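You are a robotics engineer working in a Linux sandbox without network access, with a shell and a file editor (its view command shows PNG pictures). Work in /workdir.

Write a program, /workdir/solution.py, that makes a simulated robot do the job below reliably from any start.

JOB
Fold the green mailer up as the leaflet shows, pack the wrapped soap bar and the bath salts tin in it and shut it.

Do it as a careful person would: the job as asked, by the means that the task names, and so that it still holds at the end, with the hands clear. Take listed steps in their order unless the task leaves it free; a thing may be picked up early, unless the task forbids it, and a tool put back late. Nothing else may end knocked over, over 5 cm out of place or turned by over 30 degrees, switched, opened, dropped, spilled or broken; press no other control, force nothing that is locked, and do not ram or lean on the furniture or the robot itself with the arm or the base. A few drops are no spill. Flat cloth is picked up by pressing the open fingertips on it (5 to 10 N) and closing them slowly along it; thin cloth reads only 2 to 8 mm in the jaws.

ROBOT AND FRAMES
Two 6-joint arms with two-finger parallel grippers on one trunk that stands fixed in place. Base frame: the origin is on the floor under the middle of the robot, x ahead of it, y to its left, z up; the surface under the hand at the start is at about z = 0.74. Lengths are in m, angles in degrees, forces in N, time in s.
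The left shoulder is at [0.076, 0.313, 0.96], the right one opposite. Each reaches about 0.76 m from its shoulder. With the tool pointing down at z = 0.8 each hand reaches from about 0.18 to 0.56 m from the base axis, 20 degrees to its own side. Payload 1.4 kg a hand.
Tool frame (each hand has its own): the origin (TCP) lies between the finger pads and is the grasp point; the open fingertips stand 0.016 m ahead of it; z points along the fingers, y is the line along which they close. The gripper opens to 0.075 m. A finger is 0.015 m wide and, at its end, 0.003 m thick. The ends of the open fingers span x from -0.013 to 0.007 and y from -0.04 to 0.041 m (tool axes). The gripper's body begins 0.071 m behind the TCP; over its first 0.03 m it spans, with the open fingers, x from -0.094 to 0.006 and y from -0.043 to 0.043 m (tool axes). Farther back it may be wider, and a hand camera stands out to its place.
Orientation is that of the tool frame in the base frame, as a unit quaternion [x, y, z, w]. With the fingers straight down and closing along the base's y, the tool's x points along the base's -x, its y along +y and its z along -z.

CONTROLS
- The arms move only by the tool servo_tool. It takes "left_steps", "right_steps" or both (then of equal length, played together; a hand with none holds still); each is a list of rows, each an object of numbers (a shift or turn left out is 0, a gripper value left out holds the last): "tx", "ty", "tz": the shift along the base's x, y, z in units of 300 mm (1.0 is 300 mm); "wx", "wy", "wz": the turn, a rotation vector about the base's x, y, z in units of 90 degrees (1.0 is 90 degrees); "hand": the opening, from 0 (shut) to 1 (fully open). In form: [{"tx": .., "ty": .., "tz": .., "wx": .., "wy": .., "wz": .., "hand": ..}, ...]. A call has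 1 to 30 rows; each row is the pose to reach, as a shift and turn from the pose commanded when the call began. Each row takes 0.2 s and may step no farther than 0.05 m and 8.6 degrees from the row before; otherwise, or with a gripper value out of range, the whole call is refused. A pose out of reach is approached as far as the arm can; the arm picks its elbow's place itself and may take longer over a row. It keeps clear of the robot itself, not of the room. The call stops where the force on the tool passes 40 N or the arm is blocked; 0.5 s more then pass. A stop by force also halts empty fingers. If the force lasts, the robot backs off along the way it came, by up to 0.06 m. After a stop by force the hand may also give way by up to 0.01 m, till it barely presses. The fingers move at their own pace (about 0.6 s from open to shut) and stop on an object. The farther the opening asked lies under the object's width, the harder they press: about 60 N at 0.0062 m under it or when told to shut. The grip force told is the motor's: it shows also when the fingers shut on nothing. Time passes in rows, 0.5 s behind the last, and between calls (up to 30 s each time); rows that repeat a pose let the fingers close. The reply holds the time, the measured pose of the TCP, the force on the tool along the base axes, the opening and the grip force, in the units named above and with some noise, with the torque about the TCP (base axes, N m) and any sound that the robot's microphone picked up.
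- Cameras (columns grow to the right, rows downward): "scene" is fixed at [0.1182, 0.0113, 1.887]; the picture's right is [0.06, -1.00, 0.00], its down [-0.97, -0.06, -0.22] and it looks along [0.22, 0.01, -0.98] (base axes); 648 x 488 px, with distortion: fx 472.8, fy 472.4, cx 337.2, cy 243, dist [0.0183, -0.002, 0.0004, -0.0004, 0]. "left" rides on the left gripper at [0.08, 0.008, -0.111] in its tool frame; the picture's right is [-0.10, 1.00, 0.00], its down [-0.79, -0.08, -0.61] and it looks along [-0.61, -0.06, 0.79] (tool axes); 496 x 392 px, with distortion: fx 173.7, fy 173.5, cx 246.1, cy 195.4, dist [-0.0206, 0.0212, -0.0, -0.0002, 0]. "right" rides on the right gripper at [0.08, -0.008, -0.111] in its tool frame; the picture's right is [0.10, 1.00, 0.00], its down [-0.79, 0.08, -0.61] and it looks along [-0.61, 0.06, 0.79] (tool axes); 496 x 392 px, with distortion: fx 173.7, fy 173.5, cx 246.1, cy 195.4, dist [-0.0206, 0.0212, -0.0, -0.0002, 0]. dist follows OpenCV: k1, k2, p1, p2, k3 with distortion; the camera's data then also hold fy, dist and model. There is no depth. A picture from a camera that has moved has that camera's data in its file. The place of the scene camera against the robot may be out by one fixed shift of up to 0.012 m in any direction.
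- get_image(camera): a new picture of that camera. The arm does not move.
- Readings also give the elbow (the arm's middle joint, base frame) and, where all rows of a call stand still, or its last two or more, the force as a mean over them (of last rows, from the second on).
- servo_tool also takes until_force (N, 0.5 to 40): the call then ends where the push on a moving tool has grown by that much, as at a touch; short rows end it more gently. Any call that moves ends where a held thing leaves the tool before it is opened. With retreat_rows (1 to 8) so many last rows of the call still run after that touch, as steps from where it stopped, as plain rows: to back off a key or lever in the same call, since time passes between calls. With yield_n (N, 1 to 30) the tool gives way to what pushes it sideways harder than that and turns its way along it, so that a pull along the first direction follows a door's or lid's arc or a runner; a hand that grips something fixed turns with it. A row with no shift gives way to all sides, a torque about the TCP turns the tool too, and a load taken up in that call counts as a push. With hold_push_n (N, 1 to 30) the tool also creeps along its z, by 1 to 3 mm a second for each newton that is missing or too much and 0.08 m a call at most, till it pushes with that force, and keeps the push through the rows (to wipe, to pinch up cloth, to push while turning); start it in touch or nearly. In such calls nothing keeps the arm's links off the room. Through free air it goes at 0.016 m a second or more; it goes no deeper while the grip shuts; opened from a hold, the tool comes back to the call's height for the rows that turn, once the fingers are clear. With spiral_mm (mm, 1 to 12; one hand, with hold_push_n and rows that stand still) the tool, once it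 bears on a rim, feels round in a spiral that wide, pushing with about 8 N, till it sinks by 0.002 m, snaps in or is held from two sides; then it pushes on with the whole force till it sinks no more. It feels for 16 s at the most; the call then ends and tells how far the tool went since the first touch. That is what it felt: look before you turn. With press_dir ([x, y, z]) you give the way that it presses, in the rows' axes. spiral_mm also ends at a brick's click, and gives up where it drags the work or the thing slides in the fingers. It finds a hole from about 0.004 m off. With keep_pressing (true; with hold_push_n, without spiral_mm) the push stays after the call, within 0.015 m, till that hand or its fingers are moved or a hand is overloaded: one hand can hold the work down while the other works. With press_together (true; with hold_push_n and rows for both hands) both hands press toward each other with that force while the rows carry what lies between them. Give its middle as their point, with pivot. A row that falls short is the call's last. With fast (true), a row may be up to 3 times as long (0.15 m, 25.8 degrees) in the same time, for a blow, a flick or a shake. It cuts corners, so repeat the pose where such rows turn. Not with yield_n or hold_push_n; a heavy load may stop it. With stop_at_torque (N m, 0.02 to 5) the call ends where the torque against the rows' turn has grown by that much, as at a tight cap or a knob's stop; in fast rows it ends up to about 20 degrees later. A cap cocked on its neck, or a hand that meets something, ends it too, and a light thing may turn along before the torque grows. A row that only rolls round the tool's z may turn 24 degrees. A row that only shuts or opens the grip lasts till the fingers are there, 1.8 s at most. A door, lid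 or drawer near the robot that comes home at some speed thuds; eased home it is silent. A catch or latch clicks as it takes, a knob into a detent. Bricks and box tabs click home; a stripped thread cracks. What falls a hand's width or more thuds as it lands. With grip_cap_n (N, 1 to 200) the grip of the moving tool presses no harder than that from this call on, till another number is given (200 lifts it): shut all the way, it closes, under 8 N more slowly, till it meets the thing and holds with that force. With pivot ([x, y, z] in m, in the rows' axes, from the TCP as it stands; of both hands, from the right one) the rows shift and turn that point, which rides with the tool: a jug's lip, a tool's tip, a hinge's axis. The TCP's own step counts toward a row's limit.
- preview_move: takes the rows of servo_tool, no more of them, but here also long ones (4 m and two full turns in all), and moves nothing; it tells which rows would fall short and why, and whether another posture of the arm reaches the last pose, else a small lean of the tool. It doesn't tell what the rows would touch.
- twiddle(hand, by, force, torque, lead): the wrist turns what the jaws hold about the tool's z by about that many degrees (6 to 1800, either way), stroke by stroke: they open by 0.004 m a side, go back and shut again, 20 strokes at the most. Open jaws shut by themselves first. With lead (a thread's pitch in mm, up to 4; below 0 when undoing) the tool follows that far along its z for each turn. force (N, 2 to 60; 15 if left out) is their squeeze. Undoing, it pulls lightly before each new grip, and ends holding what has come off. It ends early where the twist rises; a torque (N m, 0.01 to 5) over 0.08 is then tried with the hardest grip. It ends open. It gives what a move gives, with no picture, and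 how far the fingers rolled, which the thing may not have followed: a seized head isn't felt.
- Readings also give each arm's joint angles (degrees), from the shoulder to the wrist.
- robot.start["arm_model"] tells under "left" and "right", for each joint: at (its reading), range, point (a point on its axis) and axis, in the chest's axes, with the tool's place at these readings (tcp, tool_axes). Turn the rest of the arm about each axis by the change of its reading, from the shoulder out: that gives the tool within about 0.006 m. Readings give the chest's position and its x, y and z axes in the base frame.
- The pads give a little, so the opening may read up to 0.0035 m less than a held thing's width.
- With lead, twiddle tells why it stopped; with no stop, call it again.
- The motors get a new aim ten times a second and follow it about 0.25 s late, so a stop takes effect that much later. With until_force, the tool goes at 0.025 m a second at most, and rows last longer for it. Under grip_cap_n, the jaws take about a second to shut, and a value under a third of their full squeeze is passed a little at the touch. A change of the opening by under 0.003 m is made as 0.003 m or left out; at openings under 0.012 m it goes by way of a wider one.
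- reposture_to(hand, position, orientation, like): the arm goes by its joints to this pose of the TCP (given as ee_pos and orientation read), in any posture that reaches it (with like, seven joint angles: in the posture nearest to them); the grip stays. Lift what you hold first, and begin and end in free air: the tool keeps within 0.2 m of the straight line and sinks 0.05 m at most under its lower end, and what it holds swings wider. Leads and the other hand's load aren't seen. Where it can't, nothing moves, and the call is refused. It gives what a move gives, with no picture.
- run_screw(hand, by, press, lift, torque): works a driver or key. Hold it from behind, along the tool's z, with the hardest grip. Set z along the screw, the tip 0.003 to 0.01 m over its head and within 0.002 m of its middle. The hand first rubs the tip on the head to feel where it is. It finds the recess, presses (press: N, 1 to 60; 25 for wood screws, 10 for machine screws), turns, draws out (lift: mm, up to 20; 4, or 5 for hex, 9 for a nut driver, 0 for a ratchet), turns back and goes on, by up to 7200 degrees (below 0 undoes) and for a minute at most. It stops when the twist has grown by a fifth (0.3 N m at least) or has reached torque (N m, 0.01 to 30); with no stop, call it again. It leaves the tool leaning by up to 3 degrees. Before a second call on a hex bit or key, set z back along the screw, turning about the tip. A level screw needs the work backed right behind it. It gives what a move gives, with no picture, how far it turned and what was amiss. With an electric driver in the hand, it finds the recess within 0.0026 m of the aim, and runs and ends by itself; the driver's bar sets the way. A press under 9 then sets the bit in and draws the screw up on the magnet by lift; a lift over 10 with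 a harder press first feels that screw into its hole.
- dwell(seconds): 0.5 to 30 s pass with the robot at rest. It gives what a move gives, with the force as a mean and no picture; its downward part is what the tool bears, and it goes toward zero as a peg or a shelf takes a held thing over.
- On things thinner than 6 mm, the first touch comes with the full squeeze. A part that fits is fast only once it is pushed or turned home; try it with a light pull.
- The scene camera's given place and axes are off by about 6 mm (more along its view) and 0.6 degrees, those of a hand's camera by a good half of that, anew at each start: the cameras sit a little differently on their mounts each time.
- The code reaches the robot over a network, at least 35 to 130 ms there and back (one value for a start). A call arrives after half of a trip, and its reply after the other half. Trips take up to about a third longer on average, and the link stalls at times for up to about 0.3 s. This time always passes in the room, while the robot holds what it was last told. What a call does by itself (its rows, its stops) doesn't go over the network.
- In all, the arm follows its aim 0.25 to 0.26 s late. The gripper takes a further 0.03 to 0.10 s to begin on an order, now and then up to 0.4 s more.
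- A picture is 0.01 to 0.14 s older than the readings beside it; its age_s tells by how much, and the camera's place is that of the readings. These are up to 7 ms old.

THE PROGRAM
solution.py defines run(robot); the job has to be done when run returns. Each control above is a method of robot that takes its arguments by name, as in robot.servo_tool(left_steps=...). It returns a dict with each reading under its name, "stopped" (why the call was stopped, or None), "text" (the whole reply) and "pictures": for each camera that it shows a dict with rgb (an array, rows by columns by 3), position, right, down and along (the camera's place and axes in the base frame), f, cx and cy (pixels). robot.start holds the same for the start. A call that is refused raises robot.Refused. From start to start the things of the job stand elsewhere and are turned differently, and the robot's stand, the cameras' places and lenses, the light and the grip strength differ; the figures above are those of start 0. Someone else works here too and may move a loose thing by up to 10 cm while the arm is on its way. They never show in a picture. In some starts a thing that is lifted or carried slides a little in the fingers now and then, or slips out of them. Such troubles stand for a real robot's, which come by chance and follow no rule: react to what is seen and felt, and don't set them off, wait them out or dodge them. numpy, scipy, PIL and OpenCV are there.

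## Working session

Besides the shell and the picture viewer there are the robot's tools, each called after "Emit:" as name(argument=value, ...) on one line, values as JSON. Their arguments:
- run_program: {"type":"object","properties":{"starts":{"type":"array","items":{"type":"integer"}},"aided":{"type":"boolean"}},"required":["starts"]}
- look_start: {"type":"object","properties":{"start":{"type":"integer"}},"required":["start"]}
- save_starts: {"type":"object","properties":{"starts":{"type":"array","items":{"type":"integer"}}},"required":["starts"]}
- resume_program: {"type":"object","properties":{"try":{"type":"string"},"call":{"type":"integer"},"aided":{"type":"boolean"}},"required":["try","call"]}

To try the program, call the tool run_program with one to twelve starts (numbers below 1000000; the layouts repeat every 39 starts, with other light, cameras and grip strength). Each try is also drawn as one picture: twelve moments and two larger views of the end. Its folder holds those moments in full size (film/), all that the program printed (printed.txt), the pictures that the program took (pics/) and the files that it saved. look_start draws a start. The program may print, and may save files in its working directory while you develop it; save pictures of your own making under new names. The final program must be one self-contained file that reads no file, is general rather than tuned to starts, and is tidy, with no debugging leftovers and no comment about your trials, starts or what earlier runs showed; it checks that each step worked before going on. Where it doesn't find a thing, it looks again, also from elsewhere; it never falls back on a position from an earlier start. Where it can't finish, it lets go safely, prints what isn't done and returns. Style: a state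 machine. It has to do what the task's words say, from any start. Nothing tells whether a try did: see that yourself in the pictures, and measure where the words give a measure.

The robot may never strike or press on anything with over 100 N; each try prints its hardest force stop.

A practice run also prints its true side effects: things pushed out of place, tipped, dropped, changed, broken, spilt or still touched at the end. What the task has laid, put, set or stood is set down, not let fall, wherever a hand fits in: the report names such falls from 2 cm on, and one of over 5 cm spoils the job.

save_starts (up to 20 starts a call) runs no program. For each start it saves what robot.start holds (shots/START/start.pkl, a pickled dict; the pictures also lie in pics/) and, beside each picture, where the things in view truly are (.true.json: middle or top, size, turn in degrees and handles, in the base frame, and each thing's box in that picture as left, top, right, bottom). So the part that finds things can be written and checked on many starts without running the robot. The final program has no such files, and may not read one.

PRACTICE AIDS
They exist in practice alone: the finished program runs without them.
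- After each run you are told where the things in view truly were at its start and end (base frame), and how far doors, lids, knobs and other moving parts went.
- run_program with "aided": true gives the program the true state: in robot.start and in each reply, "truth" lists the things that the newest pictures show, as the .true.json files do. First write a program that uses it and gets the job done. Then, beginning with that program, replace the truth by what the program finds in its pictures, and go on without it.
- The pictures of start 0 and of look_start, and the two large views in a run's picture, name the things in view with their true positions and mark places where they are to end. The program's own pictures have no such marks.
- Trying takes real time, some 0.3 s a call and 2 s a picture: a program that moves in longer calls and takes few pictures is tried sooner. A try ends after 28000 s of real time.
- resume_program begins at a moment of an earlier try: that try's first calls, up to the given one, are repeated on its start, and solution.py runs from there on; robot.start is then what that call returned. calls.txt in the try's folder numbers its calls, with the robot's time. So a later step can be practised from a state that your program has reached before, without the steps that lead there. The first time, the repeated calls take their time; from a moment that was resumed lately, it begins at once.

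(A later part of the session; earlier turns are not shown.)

Emit:
run_program(starts=[39,41,44,50,51,53,54,55,56,57], aided=true)

```text
start 39: the program ran to its end; ended at 1268 s after 569 calls; force stops 2, the hardest at 40 N; side effects: none; picture: runs/137_start39/film.png
truly, at the start (base frame, m): green mailer middle [0.327, 0.065, 0.741], turned -111.0 degrees; wrapped soap bar middle [0.525, 0.264, 0.749], turned 61.0 degrees; green mailer inside top [0.33, 0.063, 0.742], turned -111.0 degrees; bath salts tin middle [0.477, -0.225, 0.749], turned -148.0 degrees; green mailer left wall top middle [0.381, 0.21, 0.741], turned to 0.0 degrees (shut 90.0, open 0.0); green mailer left outer wall middle [0.37, 0.179, 0.741], turned to -0.0 degrees (shut 90.0, open 0.0); green mailer left inner wall middle [0.393, 0.241, 0.741], turned to 0.0 degrees (shut 90.0, open 0.0); green mailer left front ear middle [0.287, 0.201, 0.741], turned to -0.0 degrees (shut 90.0, open 0.0); green mailer left back ear middle [0.446, 0.141, 0.741], turned to 0.0 degrees (shut 90.0, open 0.0); green mailer right outer wall middle [0.284, -0.049, 0.741], turned to -0.0 degrees (shut 90.0, open 0.0); green mailer right wall top middle [0.272, -0.081, 0.741], turned to 0.0 degrees (shut 90.0, open 0.0); green mailer right inner wall middle [0.26, -0.111, 0.741], turned to 0.0 degrees (shut 90.0, open 0.0); green mailer right front ear middle [0.207, -0.011, 0.741], turned to -0.0 degrees (shut 90.0, open 0.0); green mailer right back ear middle [0.367, -0.071, 0.741], turned to 0.0 degrees (shut 90.0, open 0.0); green mailer front wall middle [0.245, 0.095, 0.741], turned to 0.0 degrees (shut 90.0, open 0.0); green mailer back wall middle [0.408, 0.034, 0.741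], turned to -0.0 degrees (shut 90.0, open 0.0)
truly, at the end (base frame, m): green mailer left wall top middle [0.371, 0.11, 0.803], turned to 89.8 degrees (shut 90.0, open 0.0); green mailer left outer wall middle [0.371, 0.112, 0.772], turned to 89.6 degrees (shut 90.0, open 0.0); green mailer left inner wall middle [0.371, 0.107, 0.773], turned to 90.0 degrees (shut 90.0, open 0.0); green mailer right wall top middle [0.385, -0.067, 0.803], turned to 89.1 degrees (shut 90.0, open 0.0); green mailer right outer wall middle [0.385, -0.069, 0.772], turned to 89.6 degrees (shut 90.0, open 0.0); green mailer right inner wall middle [0.385, -0.064, 0.773], turned to 90.2 degrees (shut 90.0, open 0.0); green mailer lid middle [0.378, 0.022, 0.801], turned to 91.5 degrees (shut 90.0, open 0.0); green mailer front wall middle [0.322, 0.017, 0.772], turned to 89.3 degrees (shut 90.0, open 0.0); green mailer tuck flap middle [0.324, 0.017, 0.771], turned to 88.1 degrees (shut 90.0, open 0.0); green mailer back wall middle [0.433, 0.026, 0.772], turned to 90.7 degrees (shut 90.0, open 0.0); leaflet middle [0.686, -0.371, 0.873], turned -95.0 degrees
truly, parts that move: green mailer left wall top turns from 90 (shut) to 0 (open) degrees: 0 at the start, -0.5 to 101.4 on the way, 89.8 at the end; green mailer left outer wall turns from 90 (shut) to 0 (open) degrees: -0 at the start, -0.1 to 90.4 on the way, 89.6 at the end; green mailer left inner wall turns from 90 (shut) to 0 (open) degrees: 0 at the start, 0 to 107.6 on the way, 90 at the end; green mailer left front ear turns from 90 (shut) to 0 (open) degrees: -0 at the start, -27.7 to 160.7 on the way, 89.5 at the end; green mailer left back ear turns from 90 (shut) to 0 (open) degrees: 0 at the start, -78.6 to 158.3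 on the way, 89.5 at the end; green mailer right outer wall turns from 90 (shut) to 0 (open) degrees: -0 at the start, -0.1 to 90.4 on the way, 89.6 at the end; green mailer right wall top turns from 90 (shut) to 0 (open) degrees: 0 at the start, -0.7 to 90.5 on the way, 89.1 at the end; green mailer right inner wall turns from 90 (shut) to 0 (open) degrees: 0 at the start, -0.1 to 119 on the way, 90.2 at the end
Done: the mailer is folded, packed and shut.

start 41: the program ran to its end; ended at 1038 s after 463 calls; force stops 0; side effects: none; picture: runs/137_start41/film.png
truly, at the start (base frame, m): green mailer middle [0.414, 0.029, 0.741], turned -89.0 degrees; wrapped soap bar middle [0.535, 0.315, 0.749], turned -58.0 degrees; green mailer inside top [0.418, 0.029, 0.742], turned -89.0 degrees; bath salts tin middle [0.626, -0.187, 0.749], turned 180.0 degrees; green mailer left inner wall middle [0.411, 0.217, 0.741], turned to 0.0 degrees (shut 90.0, open 0.0); green mailer right inner wall middle [0.416, -0.159, 0.741], turned to 0.0 degrees (shut 90.0, open 0.0); green mailer left wall top middle [0.412, 0.184, 0.741], turned to 0.0 degrees (shut 90.0, open 0.0); green mailer right wall top middle [0.416, -0.127, 0.741], turned to 0.0 degrees (shut 90.0, open 0.0)
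truly, at the end (base frame, m): green mailer middle [0.392, 0.0, 0.741], turned -87.0 degrees; wrapped soap bar middle [0.519, 0.467, 0.749], turned 4.0 degrees; green mailer inside top [0.396, 0.0, 0.742], turned -87.0 degrees; bath salts tin middle [0.365, -0.47, 0.749], turned -172.0 degrees; green mailer left inner wall middle [0.383, 0.188, 0.741], turned to 0.0 degrees (shut 90.0, open 0.0); green mailer right wall top middle [0.398, -0.129, 0.792], turned to 38.6 degrees (shut 90.0, open 0.0); green mailer left wall top middle [0.385, 0.155, 0.741], turned to -0.0 degrees (shut 90.0, open 0.0); green mailer right inner wall middle [0.397, -0.1, 0.803], turned to 72.5 degrees (shut 90.0, open 0.0); green mailer left lid wing middle [0.483, 0.109, 0.848], turned to 16.0 degrees (shut 90.0, open 0.0); green mailer left outer wall middle [0.386, 0.122, 0.741], turned to 0.1 degrees (shut 90.0, open 0.0); green mailer left front ear middle [0.357, 0.088, 0.77], turned to 88.2 degrees (shut 90.0, open 0.0); green mailer right outer wall middle [0.397, -0.11, 0.765], turned to 51.6 degrees (shut 90.0, open 0.0); green mailer right front ear middle [0.366, -0.09, 0.77], turned to 89.5 degrees (shut 90.0, open 0.0); green mailer left back ear middle [0.423, 0.09, 0.773], turned to 90.1 degrees (shut 90.0, open 0.0); green mailer right lid wing middle [0.498, -0.101, 0.844], turned to 0.1 degrees (shut 90.0, open 0.0); green mailer right back ear middle [0.431, -0.089, 0.773], turned to 84.7 degrees (shut 90.0, open 0.0)
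truly, parts that move: green mailer left inner wall turns from 90 (shut) to 0 (open) degrees: 0 at the start, 0 to 0.1 on the way, 0 at the end; green mailer right inner wall turns from 90 (shut) to 0 (open) degrees: 0 at the start, 0 to 122.2 on the way, 72.5 at the end; green mailer left wall top turns from 90 (shut) to 0 (open) degrees: 0 at the start, -0.1 to 0 on the way, -0 at the end; green mailer right wall top turns from 90 (shut) to 0 (open) degrees: 0 at the start, -0.6 to 74.8 on the way, 38.6 at the end; green mailer left front ear turns from 90 (shut) to 0 (open) degrees: -0 at the start, -53.1 to 158.6 on the way, 88.2 at the end; green mailer left outer wall turns from 90 (shut) to 0 (open) degrees: -0 at the start, -0.1 to 0.1 on the way, 0.1 at the end; green mailer right front ear turns from 90 (shut) to 0 (open) degrees: -0 at the start, -58 to 161 on the way, 89.5 at the end; green mailer right outer wall turns from 90 (shut) to 0 (open) degrees: -0 at the start, -0.1 to 90.4 on the way, 51.6 at the end
Not done: roll the right wall in, lift the left flap, roll the left wall in, fold the tuck flap, bend the left wing, fold the left wing, bend the right wing, fold the right wing, pack the soap, pack the tin, crease the lid, shut the lid (it did not work in several tries).

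start 44: the program ran to its end; ended at 1304 s after 609 calls; force stops 1, the hardest at 40 N; side effects: none; picture: runs/137_start44/film.png
truly, at the start (base frame, m): green mailer middle [0.339, 0.135, 0.741], turned -120.0 degrees; wrapped soap bar middle [0.478, 0.261, 0.751], turned 83.0 degrees; green mailer inside top [0.343, 0.133, 0.742], turned -120.0 degrees; bath salts tin middle [0.578, -0.073, 0.749], turned -6.0 degrees; green mailer left front ear middle [0.321, 0.276, 0.741], turned to -0.0 degrees (shut 90.0, open 0.0); green mailer left outer wall middle [0.4, 0.241, 0.741], turned to -0.0 degrees (shut 90.0, open 0.0); leaflet middle [0.626, -0.365, 0.873], turned -77.0 degrees; green mailer left wall top middle [0.416, 0.27, 0.741], turned to 0.0 degrees (shut 90.0, open 0.0); green mailer left inner wall middle [0.433, 0.298, 0.741], turned to -0.0 degrees (shut 90.0, open 0.0); green mailer front wall middle [0.264, 0.178, 0.741], turned to -0.0 degrees (shut 90.0, open 0.0); green mailer left back ear middle [0.47, 0.191, 0.741], turned to 0.0 degrees (shut 90.0, open 0.0); green mailer back wall middle [0.415, 0.092, 0.741], turned to 0.0 degrees (shut 90.0, open 0.0); green mailer right front ear middle [0.209, 0.079, 0.741], turned to -0.0 degrees (shut 90.0, open 0.0); green mailer right outer wall middle [0.279, 0.029, 0.741], turned to -0.0 degrees (shut 90.0, open 0.0); green mailer left lid wing middle [0.543, 0.14, 0.741], turned to 0.0 degrees (shut 90.0, open 0.0); green mailer right wall top middle [0.262, 0.0, 0.741], turned to -0.0 degrees (shut 90.0, open 0.0)
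truly, at the end (base frame, m): green mailer left wall top middle [0.426, 0.091, 0.803], turned to 87.6 degrees (shut 90.0, open 0.0); green mailer right wall top middle [0.407, -0.085, 0.803], turned to 89.8 degrees (shut 90.0, open 0.0); green mailer left outer wall middle [0.426, 0.094, 0.772], turned to 89.6 degrees (shut 90.0, open 0.0); green mailer left inner wall middle [0.425, 0.089, 0.773], turned to 92.1 degrees (shut 90.0, open 0.0); green mailer right outer wall middle [0.406, -0.087, 0.772], turned to 89.6 degrees (shut 90.0, open 0.0); green mailer right inner wall middle [0.407, -0.082, 0.773], turned to 89.6 degrees (shut 90.0, open 0.0); green mailer front wall middle [0.36, 0.009, 0.772], turned to 89.4 degrees (shut 90.0, open 0.0); green mailer tuck flap middle [0.362, 0.009, 0.771], turned to 88.1 degrees (shut 90.0, open 0.0); green mailer lid middle [0.417, 0.003, 0.801], turned to 91.5 degrees (shut 90.0, open 0.0)
truly, parts that move: green mailer left front ear turns from 90 (shut) to 0 (open) degrees: -0 at the start, -55 to 160.2 on the way, 89.5 at the end; green mailer left outer wall turns from 90 (shut) to 0 (open) degrees: -0 at the start, -0.1 to 90.4 on the way, 89.6 at the end; green mailer left wall top turns from 90 (shut) to 0 (open) degrees: 0 at the start, -1.5 to 101.1 on the way, 87.6 at the end; green mailer left inner wall turns from 90 (shut) to 0 (open) degrees: -0 at the start, -0 to 107.9 on the way, 92.1 at the end; green mailer front wall turns from 90 (shut) to 0 (open) degrees: -0 at the start, -0 to 157.5 on the way, 89.4 at the end; green mailer left back ear turns from 90 (shut) to 0 (open) degrees: 0 at the start, -79.8 to 158 on the way, 89.5 at the end; green mailer back wall turns from 90 (shut) to 0 (open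) degrees: 0 at the start, 0 to 164 on the way, 90.7 at the end; green mailer right front ear turns from 90 (shut) to 0 (open) degrees: -0 at the start, -59 to 158.6 on the way, 89.5 at the end
Done: the mailer is folded, packed and shut.

start 50: the program ran to its end; ended at 1162 s after 512 calls; force stops 1, the hardest at 40 N; side effects: none; picture: runs/137_start50/film.png
truly, at the start (base frame, m): green mailer middle [0.4, 0.035, 0.741], turned -79.0 degrees; wrapped soap bar middle [0.655, 0.381, 0.749], turned -73.0 degrees; green mailer inside top [0.404, 0.036, 0.742], turned -79.0 degrees; bath salts tin middle [0.506, -0.118, 0.75], turned 32.0 degrees; green mailer right inner wall middle [0.436, -0.15, 0.741], turned to 0.0 degrees (shut 90.0, open 0.0); green mailer left inner wall middle [0.363, 0.219, 0.741], turned to -0.0 degrees (shut 90.0, open 0.0); green mailer right wall top middle [0.43, -0.118, 0.741], turned to 0.0 degrees (shut 90.0, open 0.0); green mailer left wall top middle [0.37, 0.187, 0.741], turned to -0.0 degrees (shut 90.0, open 0.0); green mailer right front ear middle [0.338, -0.093, 0.741], turned to -0.0 degrees (shut 90.0, open 0.0); leaflet middle [0.745, -0.281, 0.873], turned -75.0 degrees; green mailer right outer wall middle [0.424, -0.085, 0.741], turned to -0.0 degrees (shut 90.0, open 0.0)
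truly, at the end (base frame, m): green mailer left wall top middle [0.407, 0.113, 0.803], turned to 90.7 degrees (shut 90.0, open 0.0); green mailer left outer wall middle [0.406, 0.116, 0.772], turned to 89.6 degrees (shut 90.0, open 0.0); green mailer left inner wall middle [0.407, 0.111, 0.772], turned to 89.1 degrees (shut 90.0, open 0.0); green mailer right wall top middle [0.422, -0.063, 0.803], turned to 95.3 degrees (shut 90.0, open 0.0); green mailer right outer wall middle [0.422, -0.066, 0.772], turned to 89.6 degrees (shut 90.0, open 0.0); green mailer right lid wing middle [0.421, -0.055, 0.778], turned to 96.0 degrees (shut 90.0, open 0.0); green mailer lid middle [0.415, 0.025, 0.801], turned to 91.5 degrees (shut 90.0, open 0.0); green mailer front wall middle [0.358, 0.02, 0.772], turned to 89.4 degrees (shut 90.0, open 0.0); green mailer back wall middle [0.47, 0.03, 0.772], turned to 90.7 degrees (shut 90.0, open 0.0)
truly, parts that move: green mailer right inner wall turns from 90 (shut) to 0 (open) degrees: 0 at the start, 0 to 108.2 on the way, 84 at the end; green mailer left inner wall turns from 90 (shut) to 0 (open) degrees: -0 at the start, -0 to 106.5 on the way, 89.1 at the end; green mailer right wall top turns from 90 (shut) to 0 (open) degrees: 0 at the start, -0.7 to 101.1 on the way, 95.3 at the end; green mailer left wall top turns from 90 (shut) to 0 (open) degrees: -0 at the start, -0.5 to 101.4 on the way, 90.7 at the end; green mailer right front ear turns from 90 (shut) to 0 (open) degrees: -0 at the start, -41.6 to 161.6 on the way, 89.5 at the end; green mailer right outer wall turns from 90 (shut) to 0 (open) degrees: -0 at the start, -0.1 to 90.4 on the way, 89.6 at the end; green mailer left outer wall turns from 90 (shut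) to 0 (open) degrees: 0 at the start, -0.1 to 90.4 on the way, 89.6 at the end; green mailer left front ear turns from 90 (shut) to 0 (open) degrees: 0 at the start, -41.6 to 163.5 on the way, 89.5 at the end
Done: the mailer is folded, packed and shut.

start 51: the program ran to its end; ended at 1141 s after 518 calls; force stops 1, the hardest at 40 N; side effects: none; picture: runs/137_start51/film.png
truly, at the start (base frame, m): green mailer middle [0.404, -0.074, 0.741], turned -128.0 degrees; wrapped soap bar middle [0.568, 0.067, 0.751], turned 30.0 degrees; green mailer inside top [0.407, -0.077, 0.742], turned -128.0 degrees; bath salts tin middle [0.5, -0.297, 0.751], turned -143.0 degrees; green mailer right inner wall middle [0.288, -0.223, 0.741], turned to -0.0 degrees (shut 90.0, open 0.0); green mailer right wall top middle [0.308, -0.197, 0.741], turned to -0.0 degrees (shut 90.0, open 0.0); green mailer right outer wall middle [0.329, -0.17, 0.741], turned to -0.0 degrees (shut 90.0, open 0.0); green mailer right back ear middle [0.402, -0.216, 0.741], turned to 0.0 degrees (shut 90.0, open 0.0); green mailer right front ear middle [0.267, -0.111, 0.741], turned to -0.0 degrees (shut 90.0, open 0.0); green mailer right lid wing middle [0.476, -0.264, 0.741], turned to -0.0 degrees (shut 90.0, open 0.0); green mailer back wall middle [0.473, -0.127, 0.741], turned to 0.0 degrees (shut 90.0, open 0.0); green mailer front wall middle [0.335, -0.021, 0.741], turned to -0.0 degrees (shut 90.0, open 0.0); green mailer lid middle [0.54, -0.18, 0.741], turned to -0.0 degrees (shut 90.0, open 0.0); green mailer tuck flap middle [0.606, -0.231, 0.741], turned to 0.0 degrees (shut 90.0, open 0.0); green mailer left back ear middle [0.541, -0.037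, 0.741], turned to 0.0 degrees (shut 90.0, open 0.0); green mailer left outer wall middle [0.479, 0.022, 0.741], turned to -0.0 degrees (shut 90.0, open 0.0)
truly, at the end (base frame, m): green mailer middle [0.397, 0.022, 0.741], turned -93.0 degrees; green mailer left wall top middle [0.401, 0.11, 0.803], turned to 89.8 degrees (shut 90.0, open 0.0); green mailer left outer wall middle [0.401, 0.112, 0.772], turned to 89.6 degrees (shut 90.0, open 0.0); green mailer left inner wall middle [0.401, 0.108, 0.773], turned to 89.9 degrees (shut 90.0, open 0.0); green mailer right wall top middle [0.393, -0.067, 0.803], turned to 88.4 degrees (shut 90.0, open 0.0); green mailer right outer wall middle [0.393, -0.069, 0.772], turned to 89.6 degrees (shut 90.0, open 0.0); green mailer right inner wall middle [0.393, -0.064, 0.773], turned to 91.2 degrees (shut 90.0, open 0.0); green mailer front wall middle [0.341, 0.024, 0.772], turned to 89.4 degrees (shut 90.0, open 0.0); green mailer lid middle [0.397, 0.022, 0.801], turned to 91.5 degrees (shut 90.0, open 0.0); green mailer back wall middle [0.452, 0.019, 0.772], turned to 90.7 degrees (shut 90.0, open 0.0); leaflet middle [0.69, -0.486, 0.873], turned -102.0 degrees
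truly, parts that move: green mailer right inner wall turns from 90 (shut) to 0 (open) degrees: -0 at the start, -0 to 107.9 on the way, 91.2 at the end; green mailer right wall top turns from 90 (shut) to 0 (open) degrees: -0 at the start, -1.1 to 101.5 on the way, 88.4 at the end; green mailer right outer wall turns from 90 (shut) to 0 (open) degrees: -0 at the start, -0 to 90.4 on the way, 89.6 at the end; green mailer right back ear turns from 90 (shut) to 0 (open) degrees: 0 at the start, -80.1 to 151.5 on the way, 89.5 at the end; green mailer right front ear turns from 90 (shut) to 0 (open) degrees: -0 at the start, -43.3 to 163.7 on the way, 89.5 at the end; green mailer right lid wing turns from 90 (shut) to 0 (open) degrees: -0 at the start, -0 to 162.6 on the way, 93.3 at the end; green mailer back wall turns from 90 (shut) to 0 (open) degrees: 0 at the start, -0.1 to 164.1 on the way, 90.7 at the end; green mailer front wall turns from 90 (shut) to 0 (open) degrees: -0 at the start, -0 to 153.6 on the way, 89.4 at the end
Done: the mailer is folded, packed and shut.

start 53: the program ran to its end; ended at 1210 s after 532 calls; force stops 1, the hardest at 40 N; side effects: none; picture: runs/137_start53/film.png
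truly, at the start (base frame, m): green mailer middle [0.315, 0.108, 0.741], turned -91.0 degrees; wrapped soap bar middle [0.588, 0.313, 0.749], turned 159.0 degrees; green mailer inside top [0.319, 0.108, 0.742], turned -91.0 degrees; bath salts tin middle [0.5, -0.159, 0.749], turned 137.0 degrees; green mailer left inner wall middle [0.318, 0.297, 0.741], turned to 0.0 degrees (shut 90.0, open 0.0); green mailer left wall top middle [0.318, 0.264, 0.741], turned to 0.0 degrees (shut 90.0, open 0.0); green mailer left front ear middle [0.232, 0.223, 0.741], turned to -0.0 degrees (shut 90.0, open 0.0); green mailer left outer wall middle [0.317, 0.23, 0.741], turned to -0.0 degrees (shut 90.0, open 0.0); green mailer left back ear middle [0.402, 0.22, 0.741], turned to 0.0 degrees (shut 90.0, open 0.0); leaflet middle [0.68, -0.176, 0.873], turned -97.0 degrees; green mailer right inner wall middle [0.311, -0.08, 0.741], turned to 0.0 degrees (shut 90.0, open 0.0)
truly, at the end (base frame, m): green mailer left wall top middle [0.398, 0.101, 0.803], turned to 90.3 degrees (shut 90.0, open 0.0); green mailer left outer wall middle [0.398, 0.103, 0.772], turned to 89.6 degrees (shut 90.0, open 0.0); green mailer left inner wall middle [0.398, 0.098, 0.773], turned to 89.5 degrees (shut 90.0, open 0.0); green mailer right wall top middle [0.403, -0.077, 0.803], turned to 90.8 degrees (shut 90.0, open 0.0); green mailer right outer wall middle [0.403, -0.079, 0.772], turned to 89.6 degrees (shut 90.0, open 0.0); green mailer right inner wall middle [0.403, -0.074, 0.772], turned to 88.8 degrees (shut 90.0, open 0.0); green mailer lid middle [0.401, 0.012, 0.801], turned to 91.5 degrees (shut 90.0, open 0.0); green mailer front wall middle [0.344, 0.011, 0.772], turned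 to 89.4 degrees (shut 90.0, open 0.0); green mailer back wall middle [0.456, 0.014, 0.772], turned to 90.7 degrees (shut 90.0, open 0.0)
truly, parts that move: green mailer left inner wall turns from 90 (shut) to 0 (open) degrees: 0 at the start, 0 to 107.8 on the way, 89.5 at the end; green mailer left wall top turns from 90 (shut) to 0 (open) degrees: 0 at the start, -0.5 to 101.2 on the way, 90.3 at the end; green mailer left front ear turns from 90 (shut) to 0 (open) degrees: -0 at the start, -31.3 to 158.7 on the way, 89.5 at the end; green mailer left outer wall turns from 90 (shut) to 0 (open) degrees: -0 at the start, -0.1 to 90.4 on the way, 89.6 at the end; green mailer left back ear turns from 90 (shut) to 0 (open) degrees: 0 at the start, -80.8 to 152.6 on the way, 89.5 at the end; green mailer right inner wall turns from 90 (shut) to 0 (open) degrees: 0 at the start, 0 to 104.1 on the way, 88.8 at the end; green mailer front wall turns from 90 (shut) to 0 (open) degrees: 0 at the start, 0 to 151.1 on the way, 89.4 at the end; green mailer left lid wing turns from 90 (shut) to 0 (open) degrees: 0 at the start, 0 to 158.7 on the way, 93.5 at the end
Done: the mailer is folded, packed and shut.

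start 54: the program ran to its end; ended at 1285 s after 566 calls; force stops 0; side effects: none; picture: runs/137_start54/film.png
truly, at the start (base frame, m): green mailer middle [0.369, -0.01, 0.741], turned -110.0 degrees; wrapped soap bar middle [0.403, 0.287, 0.749], turned -102.0 degrees; green mailer inside top [0.373, -0.011, 0.742], turned -110.0 degrees; bath salts tin middle [0.455, -0.285, 0.749], turned 154.0 degrees; green mailer left front ear middle [0.328, 0.126, 0.741], turned to -0.0 degrees (shut 90.0, open 0.0); green mailer left outer wall middle [0.411, 0.104, 0.741], turned to -0.0 degrees (shut 90.0, open 0.0); green mailer front wall middle [0.288, 0.02, 0.741], turned to 0.0 degrees (shut 90.0, open 0.0); green mailer left wall top middle [0.423, 0.136, 0.741], turned to 0.0 degrees (shut 90.0, open 0.0); green mailer left inner wall middle [0.434, 0.166, 0.741], turned to 0.0 degrees (shut 90.0, open 0.0); green mailer right front ear middle [0.249, -0.086, 0.741], turned to -0.0 degrees (shut 90.0, open 0.0); green mailer right outer wall middle [0.326, -0.124, 0.741], turned to -0.0 degrees (shut 90.0, open 0.0); green mailer right wall top middle [0.315, -0.155, 0.741], turned to 0.0 degrees (shut 90.0, open 0.0); green mailer left back ear middle [0.488, 0.067, 0.741], turned to 0.0 degrees (shut 90.0, open 0.0); green mailer right inner wall middle [0.303, -0.186, 0.741], turned to 0.0 degrees (shut 90.0, open 0.0); green mailer back wall middle [0.45, -0.04, 0.741], turned to -0.0 degrees (shut 90.0, open 0.0); green mailer right back ear middle [0.409, -0.146, 0.741], turned to 0.0 degrees (shut 90.0, open 0.0)
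truly, at the end (base frame, m): green mailer left wall top middle [0.404, 0.106, 0.803], turned to 89.5 degrees (shut 90.0, open 0.0); green mailer left outer wall middle [0.404, 0.108, 0.772], turned to 89.6 degrees (shut 90.0, open 0.0); green mailer left inner wall middle [0.405, 0.103, 0.773], turned to 90.2 degrees (shut 90.0, open 0.0); green mailer right wall top middle [0.407, -0.072, 0.803], turned to 89.6 degrees (shut 90.0, open 0.0); green mailer right outer wall middle [0.407, -0.074, 0.772], turned to 89.6 degrees (shut 90.0, open 0.0); green mailer right inner wall middle [0.407, -0.069, 0.773], turned to 90.0 degrees (shut 90.0, open 0.0); green mailer front wall middle [0.349, 0.016, 0.772], turned to 89.4 degrees (shut 90.0, open 0.0); green mailer lid middle [0.406, 0.017, 0.801], turned to 91.5 degrees (shut 90.0, open 0.0); leaflet middle [0.7, -0.384, 0.873], turned -82.0 degrees
truly, parts that move: green mailer left front ear turns from 90 (shut) to 0 (open) degrees: -0 at the start, -36.8 to 163.5 on the way, 89.5 at the end; green mailer left outer wall turns from 90 (shut) to 0 (open) degrees: -0 at the start, -0.2 to 90.4 on the way, 89.6 at the end; green mailer front wall turns from 90 (shut) to 0 (open) degrees: 0 at the start, 0 to 152.2 on the way, 89.4 at the end; green mailer left wall top turns from 90 (shut) to 0 (open) degrees: 0 at the start, -0.5 to 101.1 on the way, 89.5 at the end; green mailer left inner wall turns from 90 (shut) to 0 (open) degrees: 0 at the start, 0 to 106.5 on the way, 90.2 at the end; green mailer right front ear turns from 90 (shut) to 0 (open) degrees: -0 at the start, -36.8 to 157.8 on the way, 89.5 at the end; green mailer right outer wall turns from 90 (shut) to 0 (open) degrees: -0 at the start,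 -0.1 to 90.4 on the way, 89.6 at the end; green mailer right wall top turns from 90 (shut) to 0 (open) degrees: 0 at the start, -1 to 101.1 on the way, 89.6 at the end
Done: the mailer is folded, packed and shut.

start 55: the program ran to its end; ended at 1135 s after 512 calls; force stops 0; side effects: none; picture: runs/137_start55/film.png
truly, at the start (base frame, m): green mailer middle [0.368, 0.128, 0.741], turned -95.0 degrees; wrapped soap bar middle [0.587, 0.254, 0.751], turned 46.0 degrees; green mailer inside top [0.372, 0.127, 0.742], turned -95.0 degrees; bath salts tin middle [0.537, -0.257, 0.749], turned 69.0 degrees; green mailer left inner wall middle [0.385, 0.315, 0.741], turned to 0.0 degrees (shut 90.0, open 0.0); green mailer left front ear middle [0.293, 0.248, 0.741], turned to -0.0 degrees (shut 90.0, open 0.0); green mailer left wall top middle [0.382, 0.282, 0.741], turned to 0.0 degrees (shut 90.0, open 0.0); green mailer left outer wall middle [0.379, 0.249, 0.741], turned to -0.0 degrees (shut 90.0, open 0.0); green mailer left back ear middle [0.463, 0.233, 0.741], turned to 0.0 degrees (shut 90.0, open 0.0); green mailer front wall middle [0.282, 0.135, 0.741], turned to 0.0 degrees (shut 90.0, open 0.0)
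truly, at the end (base frame, m): green mailer left wall top middle [0.374, 0.098, 0.803], turned to 89.3 degrees (shut 90.0, open 0.0); green mailer right wall top middle [0.397, -0.078, 0.803], turned to 88.5 degrees (shut 90.0, open 0.0); green mailer left outer wall middle [0.373, 0.1, 0.772], turned to 89.6 degrees (shut 90.0, open 0.0); green mailer left inner wall middle [0.374, 0.095, 0.773], turned to 90.4 degrees (shut 90.0, open 0.0); green mailer right outer wall middle [0.397, -0.081, 0.772], turned to 89.6 degrees (shut 90.0, open 0.0); green mailer right inner wall middle [0.397, -0.076, 0.773], turned to 91.1 degrees (shut 90.0, open 0.0); green mailer front wall middle [0.329, 0.002, 0.772], turned to 89.4 degrees (shut 90.0, open 0.0); green mailer lid middle [0.386, 0.01, 0.801], turned to 91.5 degrees (shut 90.0, open 0.0); green mailer back wall middle [0.44, 0.017, 0.772], turned to 90.7 degrees (shut 90.0, open 0.0)
truly, parts that move: green mailer left inner wall turns from 90 (shut) to 0 (open) degrees: 0 at the start, 0 to 107.8 on the way, 90.4 at the end; green mailer left front ear turns from 90 (shut) to 0 (open) degrees: -0 at the start, -27.7 to 161.5 on the way, 89.5 at the end; green mailer left wall top turns from 90 (shut) to 0 (open) degrees: 0 at the start, -0.7 to 102.2 on the way, 89.3 at the end; green mailer left outer wall turns from 90 (shut) to 0 (open) degrees: -0 at the start, -0.1 to 90.4 on the way, 89.6 at the end; green mailer left back ear turns from 90 (shut) to 0 (open) degrees: 0 at the start, -78.6 to 154.3 on the way, 89.5 at the end; green mailer front wall turns from 90 (shut) to 0 (open) degrees: 0 at the start, 0 to 150 on the way, 89.4 at the end; green mailer back wall turns from 90 (shut) to 0 (open) degrees: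 -0 at the start, -0 to 163.6 on the way, 90.7 at the end; green mailer right inner wall turns from 90 (shut) to 0 (open) degrees: -0 at the start, -0 to 107.9 on the way, 91.1 at the end
Done: the mailer is folded, packed and shut.

start 56: the program ran to its end; ended at 1281 s after 567 calls; force stops 0; side effects: none; picture: runs/137_start56/film.png
truly, at the start (base frame, m): green mailer middle [0.36, 0.052, 0.741], turned -53.0 degrees; wrapped soap bar middle [0.572, 0.207, 0.751], turned 84.0 degrees; green mailer inside top [0.363, 0.054, 0.742], turned -53.0 degrees; bath salts tin middle [0.404, -0.291, 0.749], turned -59.0 degrees; green mailer front wall middle [0.291, -0.001, 0.741], turned to -0.0 degrees (shut 90.0, open 0.0); green mailer right front ear middle [0.36, -0.09, 0.741], turned to -0.0 degrees (shut 90.0, open 0.0); green mailer left front ear middle [0.223, 0.09, 0.741], turned to -0.0 degrees (shut 90.0, open 0.0); green mailer right outer wall middle [0.433, -0.046, 0.741], turned to -0.0 degrees (shut 90.0, open 0.0); green mailer right wall top middle [0.453, -0.072, 0.741], turned to 0.0 degrees (shut 90.0, open 0.0); green mailer right inner wall middle [0.473, -0.099, 0.741], turned to 0.0 degrees (shut 90.0, open 0.0); green mailer left outer wall middle [0.286, 0.149, 0.741], turned to -0.0 degrees (shut 90.0, open 0.0); green mailer back wall middle [0.429, 0.104, 0.741], turned to -0.0 degrees (shut 90.0, open 0.0); green mailer left wall top middle [0.266, 0.175, 0.741], turned to 0.0 degrees (shut 90.0, open 0.0); green mailer right back ear middle [0.496, 0.013, 0.741], turned to 0.0 degrees (shut 90.0, open 0.0); green mailer left lid wing middle [0.435, 0.241, 0.741], turned to 0.0 degrees (shut 90.0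, open 0.0); green mailer left inner wall middle [0.246, 0.202, 0.741], turned to 0.0 degrees (shut 90.0, open 0.0)
truly, at the end (base frame, m): green mailer left wall top middle [0.412, 0.089, 0.803], turned to 89.5 degrees (shut 90.0, open 0.0); green mailer left outer wall middle [0.412, 0.092, 0.772], turned to 89.6 degrees (shut 90.0, open 0.0); green mailer right wall top middle [0.398, -0.088, 0.803], turned to 90.1 degrees (shut 90.0, open 0.0); green mailer left inner wall middle [0.412, 0.087, 0.773], turned to 90.2 degrees (shut 90.0, open 0.0); green mailer right outer wall middle [0.398, -0.09, 0.772], turned to 89.6 degrees (shut 90.0, open 0.0); green mailer right inner wall middle [0.398, -0.085, 0.773], turned to 89.4 degrees (shut 90.0, open 0.0); green mailer front wall middle [0.349, 0.005, 0.772], turned to 89.3 degrees (shut 90.0, open 0.0); green mailer lid middle [0.406, 0.001, 0.801], turned to 91.5 degrees (shut 90.0, open 0.0)
truly, parts that move: green mailer front wall turns from 90 (shut) to 0 (open) degrees: -0 at the start, -0 to 148.7 on the way, 89.3 at the end; green mailer right front ear turns from 90 (shut) to 0 (open) degrees: -0 at the start, -26.4 to 164.4 on the way, 89.5 at the end; green mailer left front ear turns from 90 (shut) to 0 (open) degrees: -0 at the start, -26.4 to 163.3 on the way, 89.5 at the end; green mailer right outer wall turns from 90 (shut) to 0 (open) degrees: -0 at the start, -0 to 90.4 on the way, 89.6 at the end; green mailer right wall top turns from 90 (shut) to 0 (open) degrees: 0 at the start, -0.5 to 101.2 on the way, 90.1 at the end; green mailer right inner wall turns from 90 (shut) to 0 (open) degrees: 0 at the start, 0 to 108.1 on the way, 89.4 at the end; green mailer left outer wall turns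 from 90 (shut) to 0 (open) degrees: -0 at the start, -0 to 90.4 on the way, 89.6 at the end; green mailer back wall turns from 90 (shut) to 0 (open) degrees: -0 at the start, -0 to 163.8 on the way, 90.7 at the end
Done: the mailer is folded, packed and shut.

start 57: the program ran to its end; ended at 1215 s after 533 calls; force stops 0; side effects: none; picture: runs/137_start57/film.png
truly, at the start (base frame, m): green mailer middle [0.409, 0.067, 0.741], turned -115.0 degrees; wrapped soap bar middle [0.622, 0.149, 0.75], turned -145.0 degrees; green mailer inside top [0.412, 0.065, 0.742], turned -115.0 degrees; bath salts tin middle [0.495, -0.351, 0.749], turned -133.0 degrees; green mailer right inner wall middle [0.328, -0.103, 0.741], turned to 0.0 degrees (shut 90.0, open 0.0); green mailer right wall top middle [0.342, -0.073, 0.741], turned to -0.0 degrees (shut 90.0, open 0.0); green mailer right outer wall middle [0.356, -0.043, 0.741], turned to -0.0 degrees (shut 90.0, open 0.0); green mailer front wall middle [0.331, 0.104, 0.741], turned to 0.0 degrees (shut 90.0, open 0.0); green mailer right front ear middle [0.283, 0.001, 0.741], turned to -0.0 degrees (shut 90.0, open 0.0); green mailer right back ear middle [0.437, -0.072, 0.741], turned to 0.0 degrees (shut 90.0, open 0.0); green mailer left front ear middle [0.38, 0.206, 0.741], turned to -0.0 degrees (shut 90.0, open 0.0); green mailer left outer wall middle [0.461, 0.177, 0.741], turned to 0.0 degrees (shut 90.0, open 0.0); green mailer right lid wing middle [0.52, -0.104, 0.741], turned to 0.0 degrees (shut 90.0, open 0.0); green mailer left wall top middle [0.476, 0.207, 0.741], turned to 0.0 degrees (shut 90.0, open 0.0); green mailer back wall middle [0.487, 0.029, 0.741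], turned to -0.0 degrees (shut 90.0, open 0.0); green mailer left inner wall middle [0.49, 0.237, 0.741], turned to 0.0 degrees (shut 90.0, open 0.0)
truly, at the end (base frame, m): green mailer left wall top middle [0.397, 0.113, 0.803], turned to 89.8 degrees (shut 90.0, open 0.0); green mailer left outer wall middle [0.397, 0.115, 0.772], turned to 89.6 degrees (shut 90.0, open 0.0); green mailer left inner wall middle [0.397, 0.111, 0.773], turned to 90.0 degrees (shut 90.0, open 0.0); green mailer right wall top middle [0.418, -0.063, 0.803], turned to 91.0 degrees (shut 90.0, open 0.0); green mailer right outer wall middle [0.419, -0.065, 0.772], turned to 89.6 degrees (shut 90.0, open 0.0); green mailer lid middle [0.408, 0.025, 0.801], turned to 91.5 degrees (shut 90.0, open 0.0); green mailer front wall middle [0.352, 0.018, 0.772], turned to 89.4 degrees (shut 90.0, open 0.0)
truly, parts that move: green mailer right inner wall turns from 90 (shut) to 0 (open) degrees: 0 at the start, -0.1 to 107.6 on the way, 88.6 at the end; green mailer right wall top turns from 90 (shut) to 0 (open) degrees: -0 at the start, -0.6 to 101.3 on the way, 91 at the end; green mailer right outer wall turns from 90 (shut) to 0 (open) degrees: -0 at the start, -0.1 to 90.4 on the way, 89.6 at the end; green mailer front wall turns from 90 (shut) to 0 (open) degrees: 0 at the start, 0 to 150.2 on the way, 89.4 at the end; green mailer right front ear turns from 90 (shut) to 0 (open) degrees: -0 at the start, -27.7 to 159 on the way, 89.5 at the end; green mailer right back ear turns from 90 (shut) to 0 (open) degrees: 0 at the start, -79.8 to 149.9 on the way, 89.5 at the end; green mailer left front ear turns from 90 (shut) to 0 (open) degrees: -0 at the start, -27.7 to 162.5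 on the way, 89.5 at the end; green mailer left outer wall turns from 90 (shut) to 0 (open) degrees: 0 at the start, -0.1 to 90.4 on the way, 89.6 at the end
Done: the mailer is folded, packed and shut.
```

```bash
cd /workdir && cp -r src old/src_137; ./steps 137 | sed -E 's/ \| left ears \| left ears//; s/ \| right ears \| right ears//; s/a move was stopped: stopped in //g'
```

```text
start39 | @0.368,0.15,-74 | lift front x3 | !row 2 (left hand): the force on | lift front x5 | lift lid's wing | raise lid | @0.38,0.,-86 | back | front | lift right flap | roll right | lift left flap | roll left | @0.368,0.,-82 | tuck flap | bend left wing | left wing | bend right wing | right wing | @0.392,0.025,-82 | pack soap | pack tin | crease lid | shut lid | t=1268.2
start41 | @0.38,0.15,-110 | lift front x2 | lift lid's wing | @0.38,0.,-86 | raise lid | @0.38,0.,-86 | back | front | lift right flap | roll right x5 | !it did not work in several tries | t=1037.6
start44 | !the tin is not in the fingers | !row 5 (right hand): the force o | @0.356,0.125,-74 | lift front x2 | lift lid's wing x2 | raise lid | @0.38,0.,-86 | back | front | @0.368,0.075,-94 | lift right flap | roll right | lift left flap | roll left | @0.368,0.,-90 | tuck flap | bend left wing | left wing | bend right wing | right wing | @0.416,0.025,-86 | pack soap | pack tin | crease lid | shut lid | t=1303.9
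start50 | @0.368,0.15,-78 | lift front x2 | lift lid's wing | raise lid | @0.38,0.,-86 | back | front | lift right flap | roll right | lift left flap | roll left | @0.38,0.,-86 | tuck flap | bend left wing | left wing | bend right wing | right wing | @0.416,0.025,-86 | pack soap | pack tin | crease lid | shut lid | t=1161.6
start51 | @0.368,0.15,-78 | lift front x2 | lift lid's wing | raise lid | @0.38,0.,-86 | back | front | lift right flap | roll right | lift left flap | roll left | @0.38,0.,-82 | tuck flap | bend left wing | left wing | bend right wing | right wing | @0.404,0.025,-86 | pack soap | pack tin | crease lid | shut lid | t=1141.4
start53 | @0.368,0.15,-74 | lift front x2 | lift lid's wing | raise lid | @0.38,0.025,-86 | back | !the left hand cannot reach [0.533 0.213 0.836] | @0.368,0.025,-78 | back x2 | front | lift right flap | roll right | lift left flap | roll left | @0.38,0.,-86 | tuck flap | bend left wing | left wing | bend right wing | right wing | @0.416,0.025,-86 | pack soap | pack tin | crease lid | shut lid | t=1210.2
start54 | @0.356,0.125,-82 | lift front x2 | lift lid's wing | raise lid | @0.38,0.,-90 | back | !the left hand cannot reach [0.545 0.176 0.836] | @0.368,0.,-86 | back x2 | front | right ears x2 | right ears | lift right flap | roll right | lift left flap | roll left | @0.368,0.,-82 | tuck flap | bend left wing | left wing | bend right wing | right wing | @0.404,0.025,-86 | pack soap | pack tin | crease lid | shut lid | t=1284.6
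start55 | @0.368,0.15,-74 | lift front x2 | lift lid's wing x2 | raise lid | @0.38,0.,-86 | back | lift front x3 | front | lift right flap | roll right | lift left flap | roll left | @0.38,0.,-86 | tuck flap | bend left wing | left wing | bend right wing | right wing | @0.392,0.025,-82 | pack soap | pack tin | crease lid | shut lid | t=1135.1
start56 | @0.368,0.15,-78 | lift front x3 | lift lid's wing | raise lid | @0.368,0.,-90 | back | !the left hand cannot reach [0.533 0.18  0.837] | @0.38,0.05,-82 | back x2 | front | lift right flap | roll right | lift left flap | roll left | @0.38,0.,-86 | tuck flap | bend left wing | left wing | bend right wing | right wing | @0.416,0.025,-86 | pack soap | pack tin | crease lid | shut lid | t=1281.4
start57 | @0.38,0.175,-70 | lift front x3 | lift lid's wing x2 | raise lid | @0.38,0.,-86 | back | front | lift right flap | roll right | lift left flap | roll left | @0.38,0.,-86 | tuck flap | bend left wing | left wing | bend right wing | right wing | @0.416,0.025,-86 | pack soap | pack tin | crease lid | shut lid | t=1215.1
```

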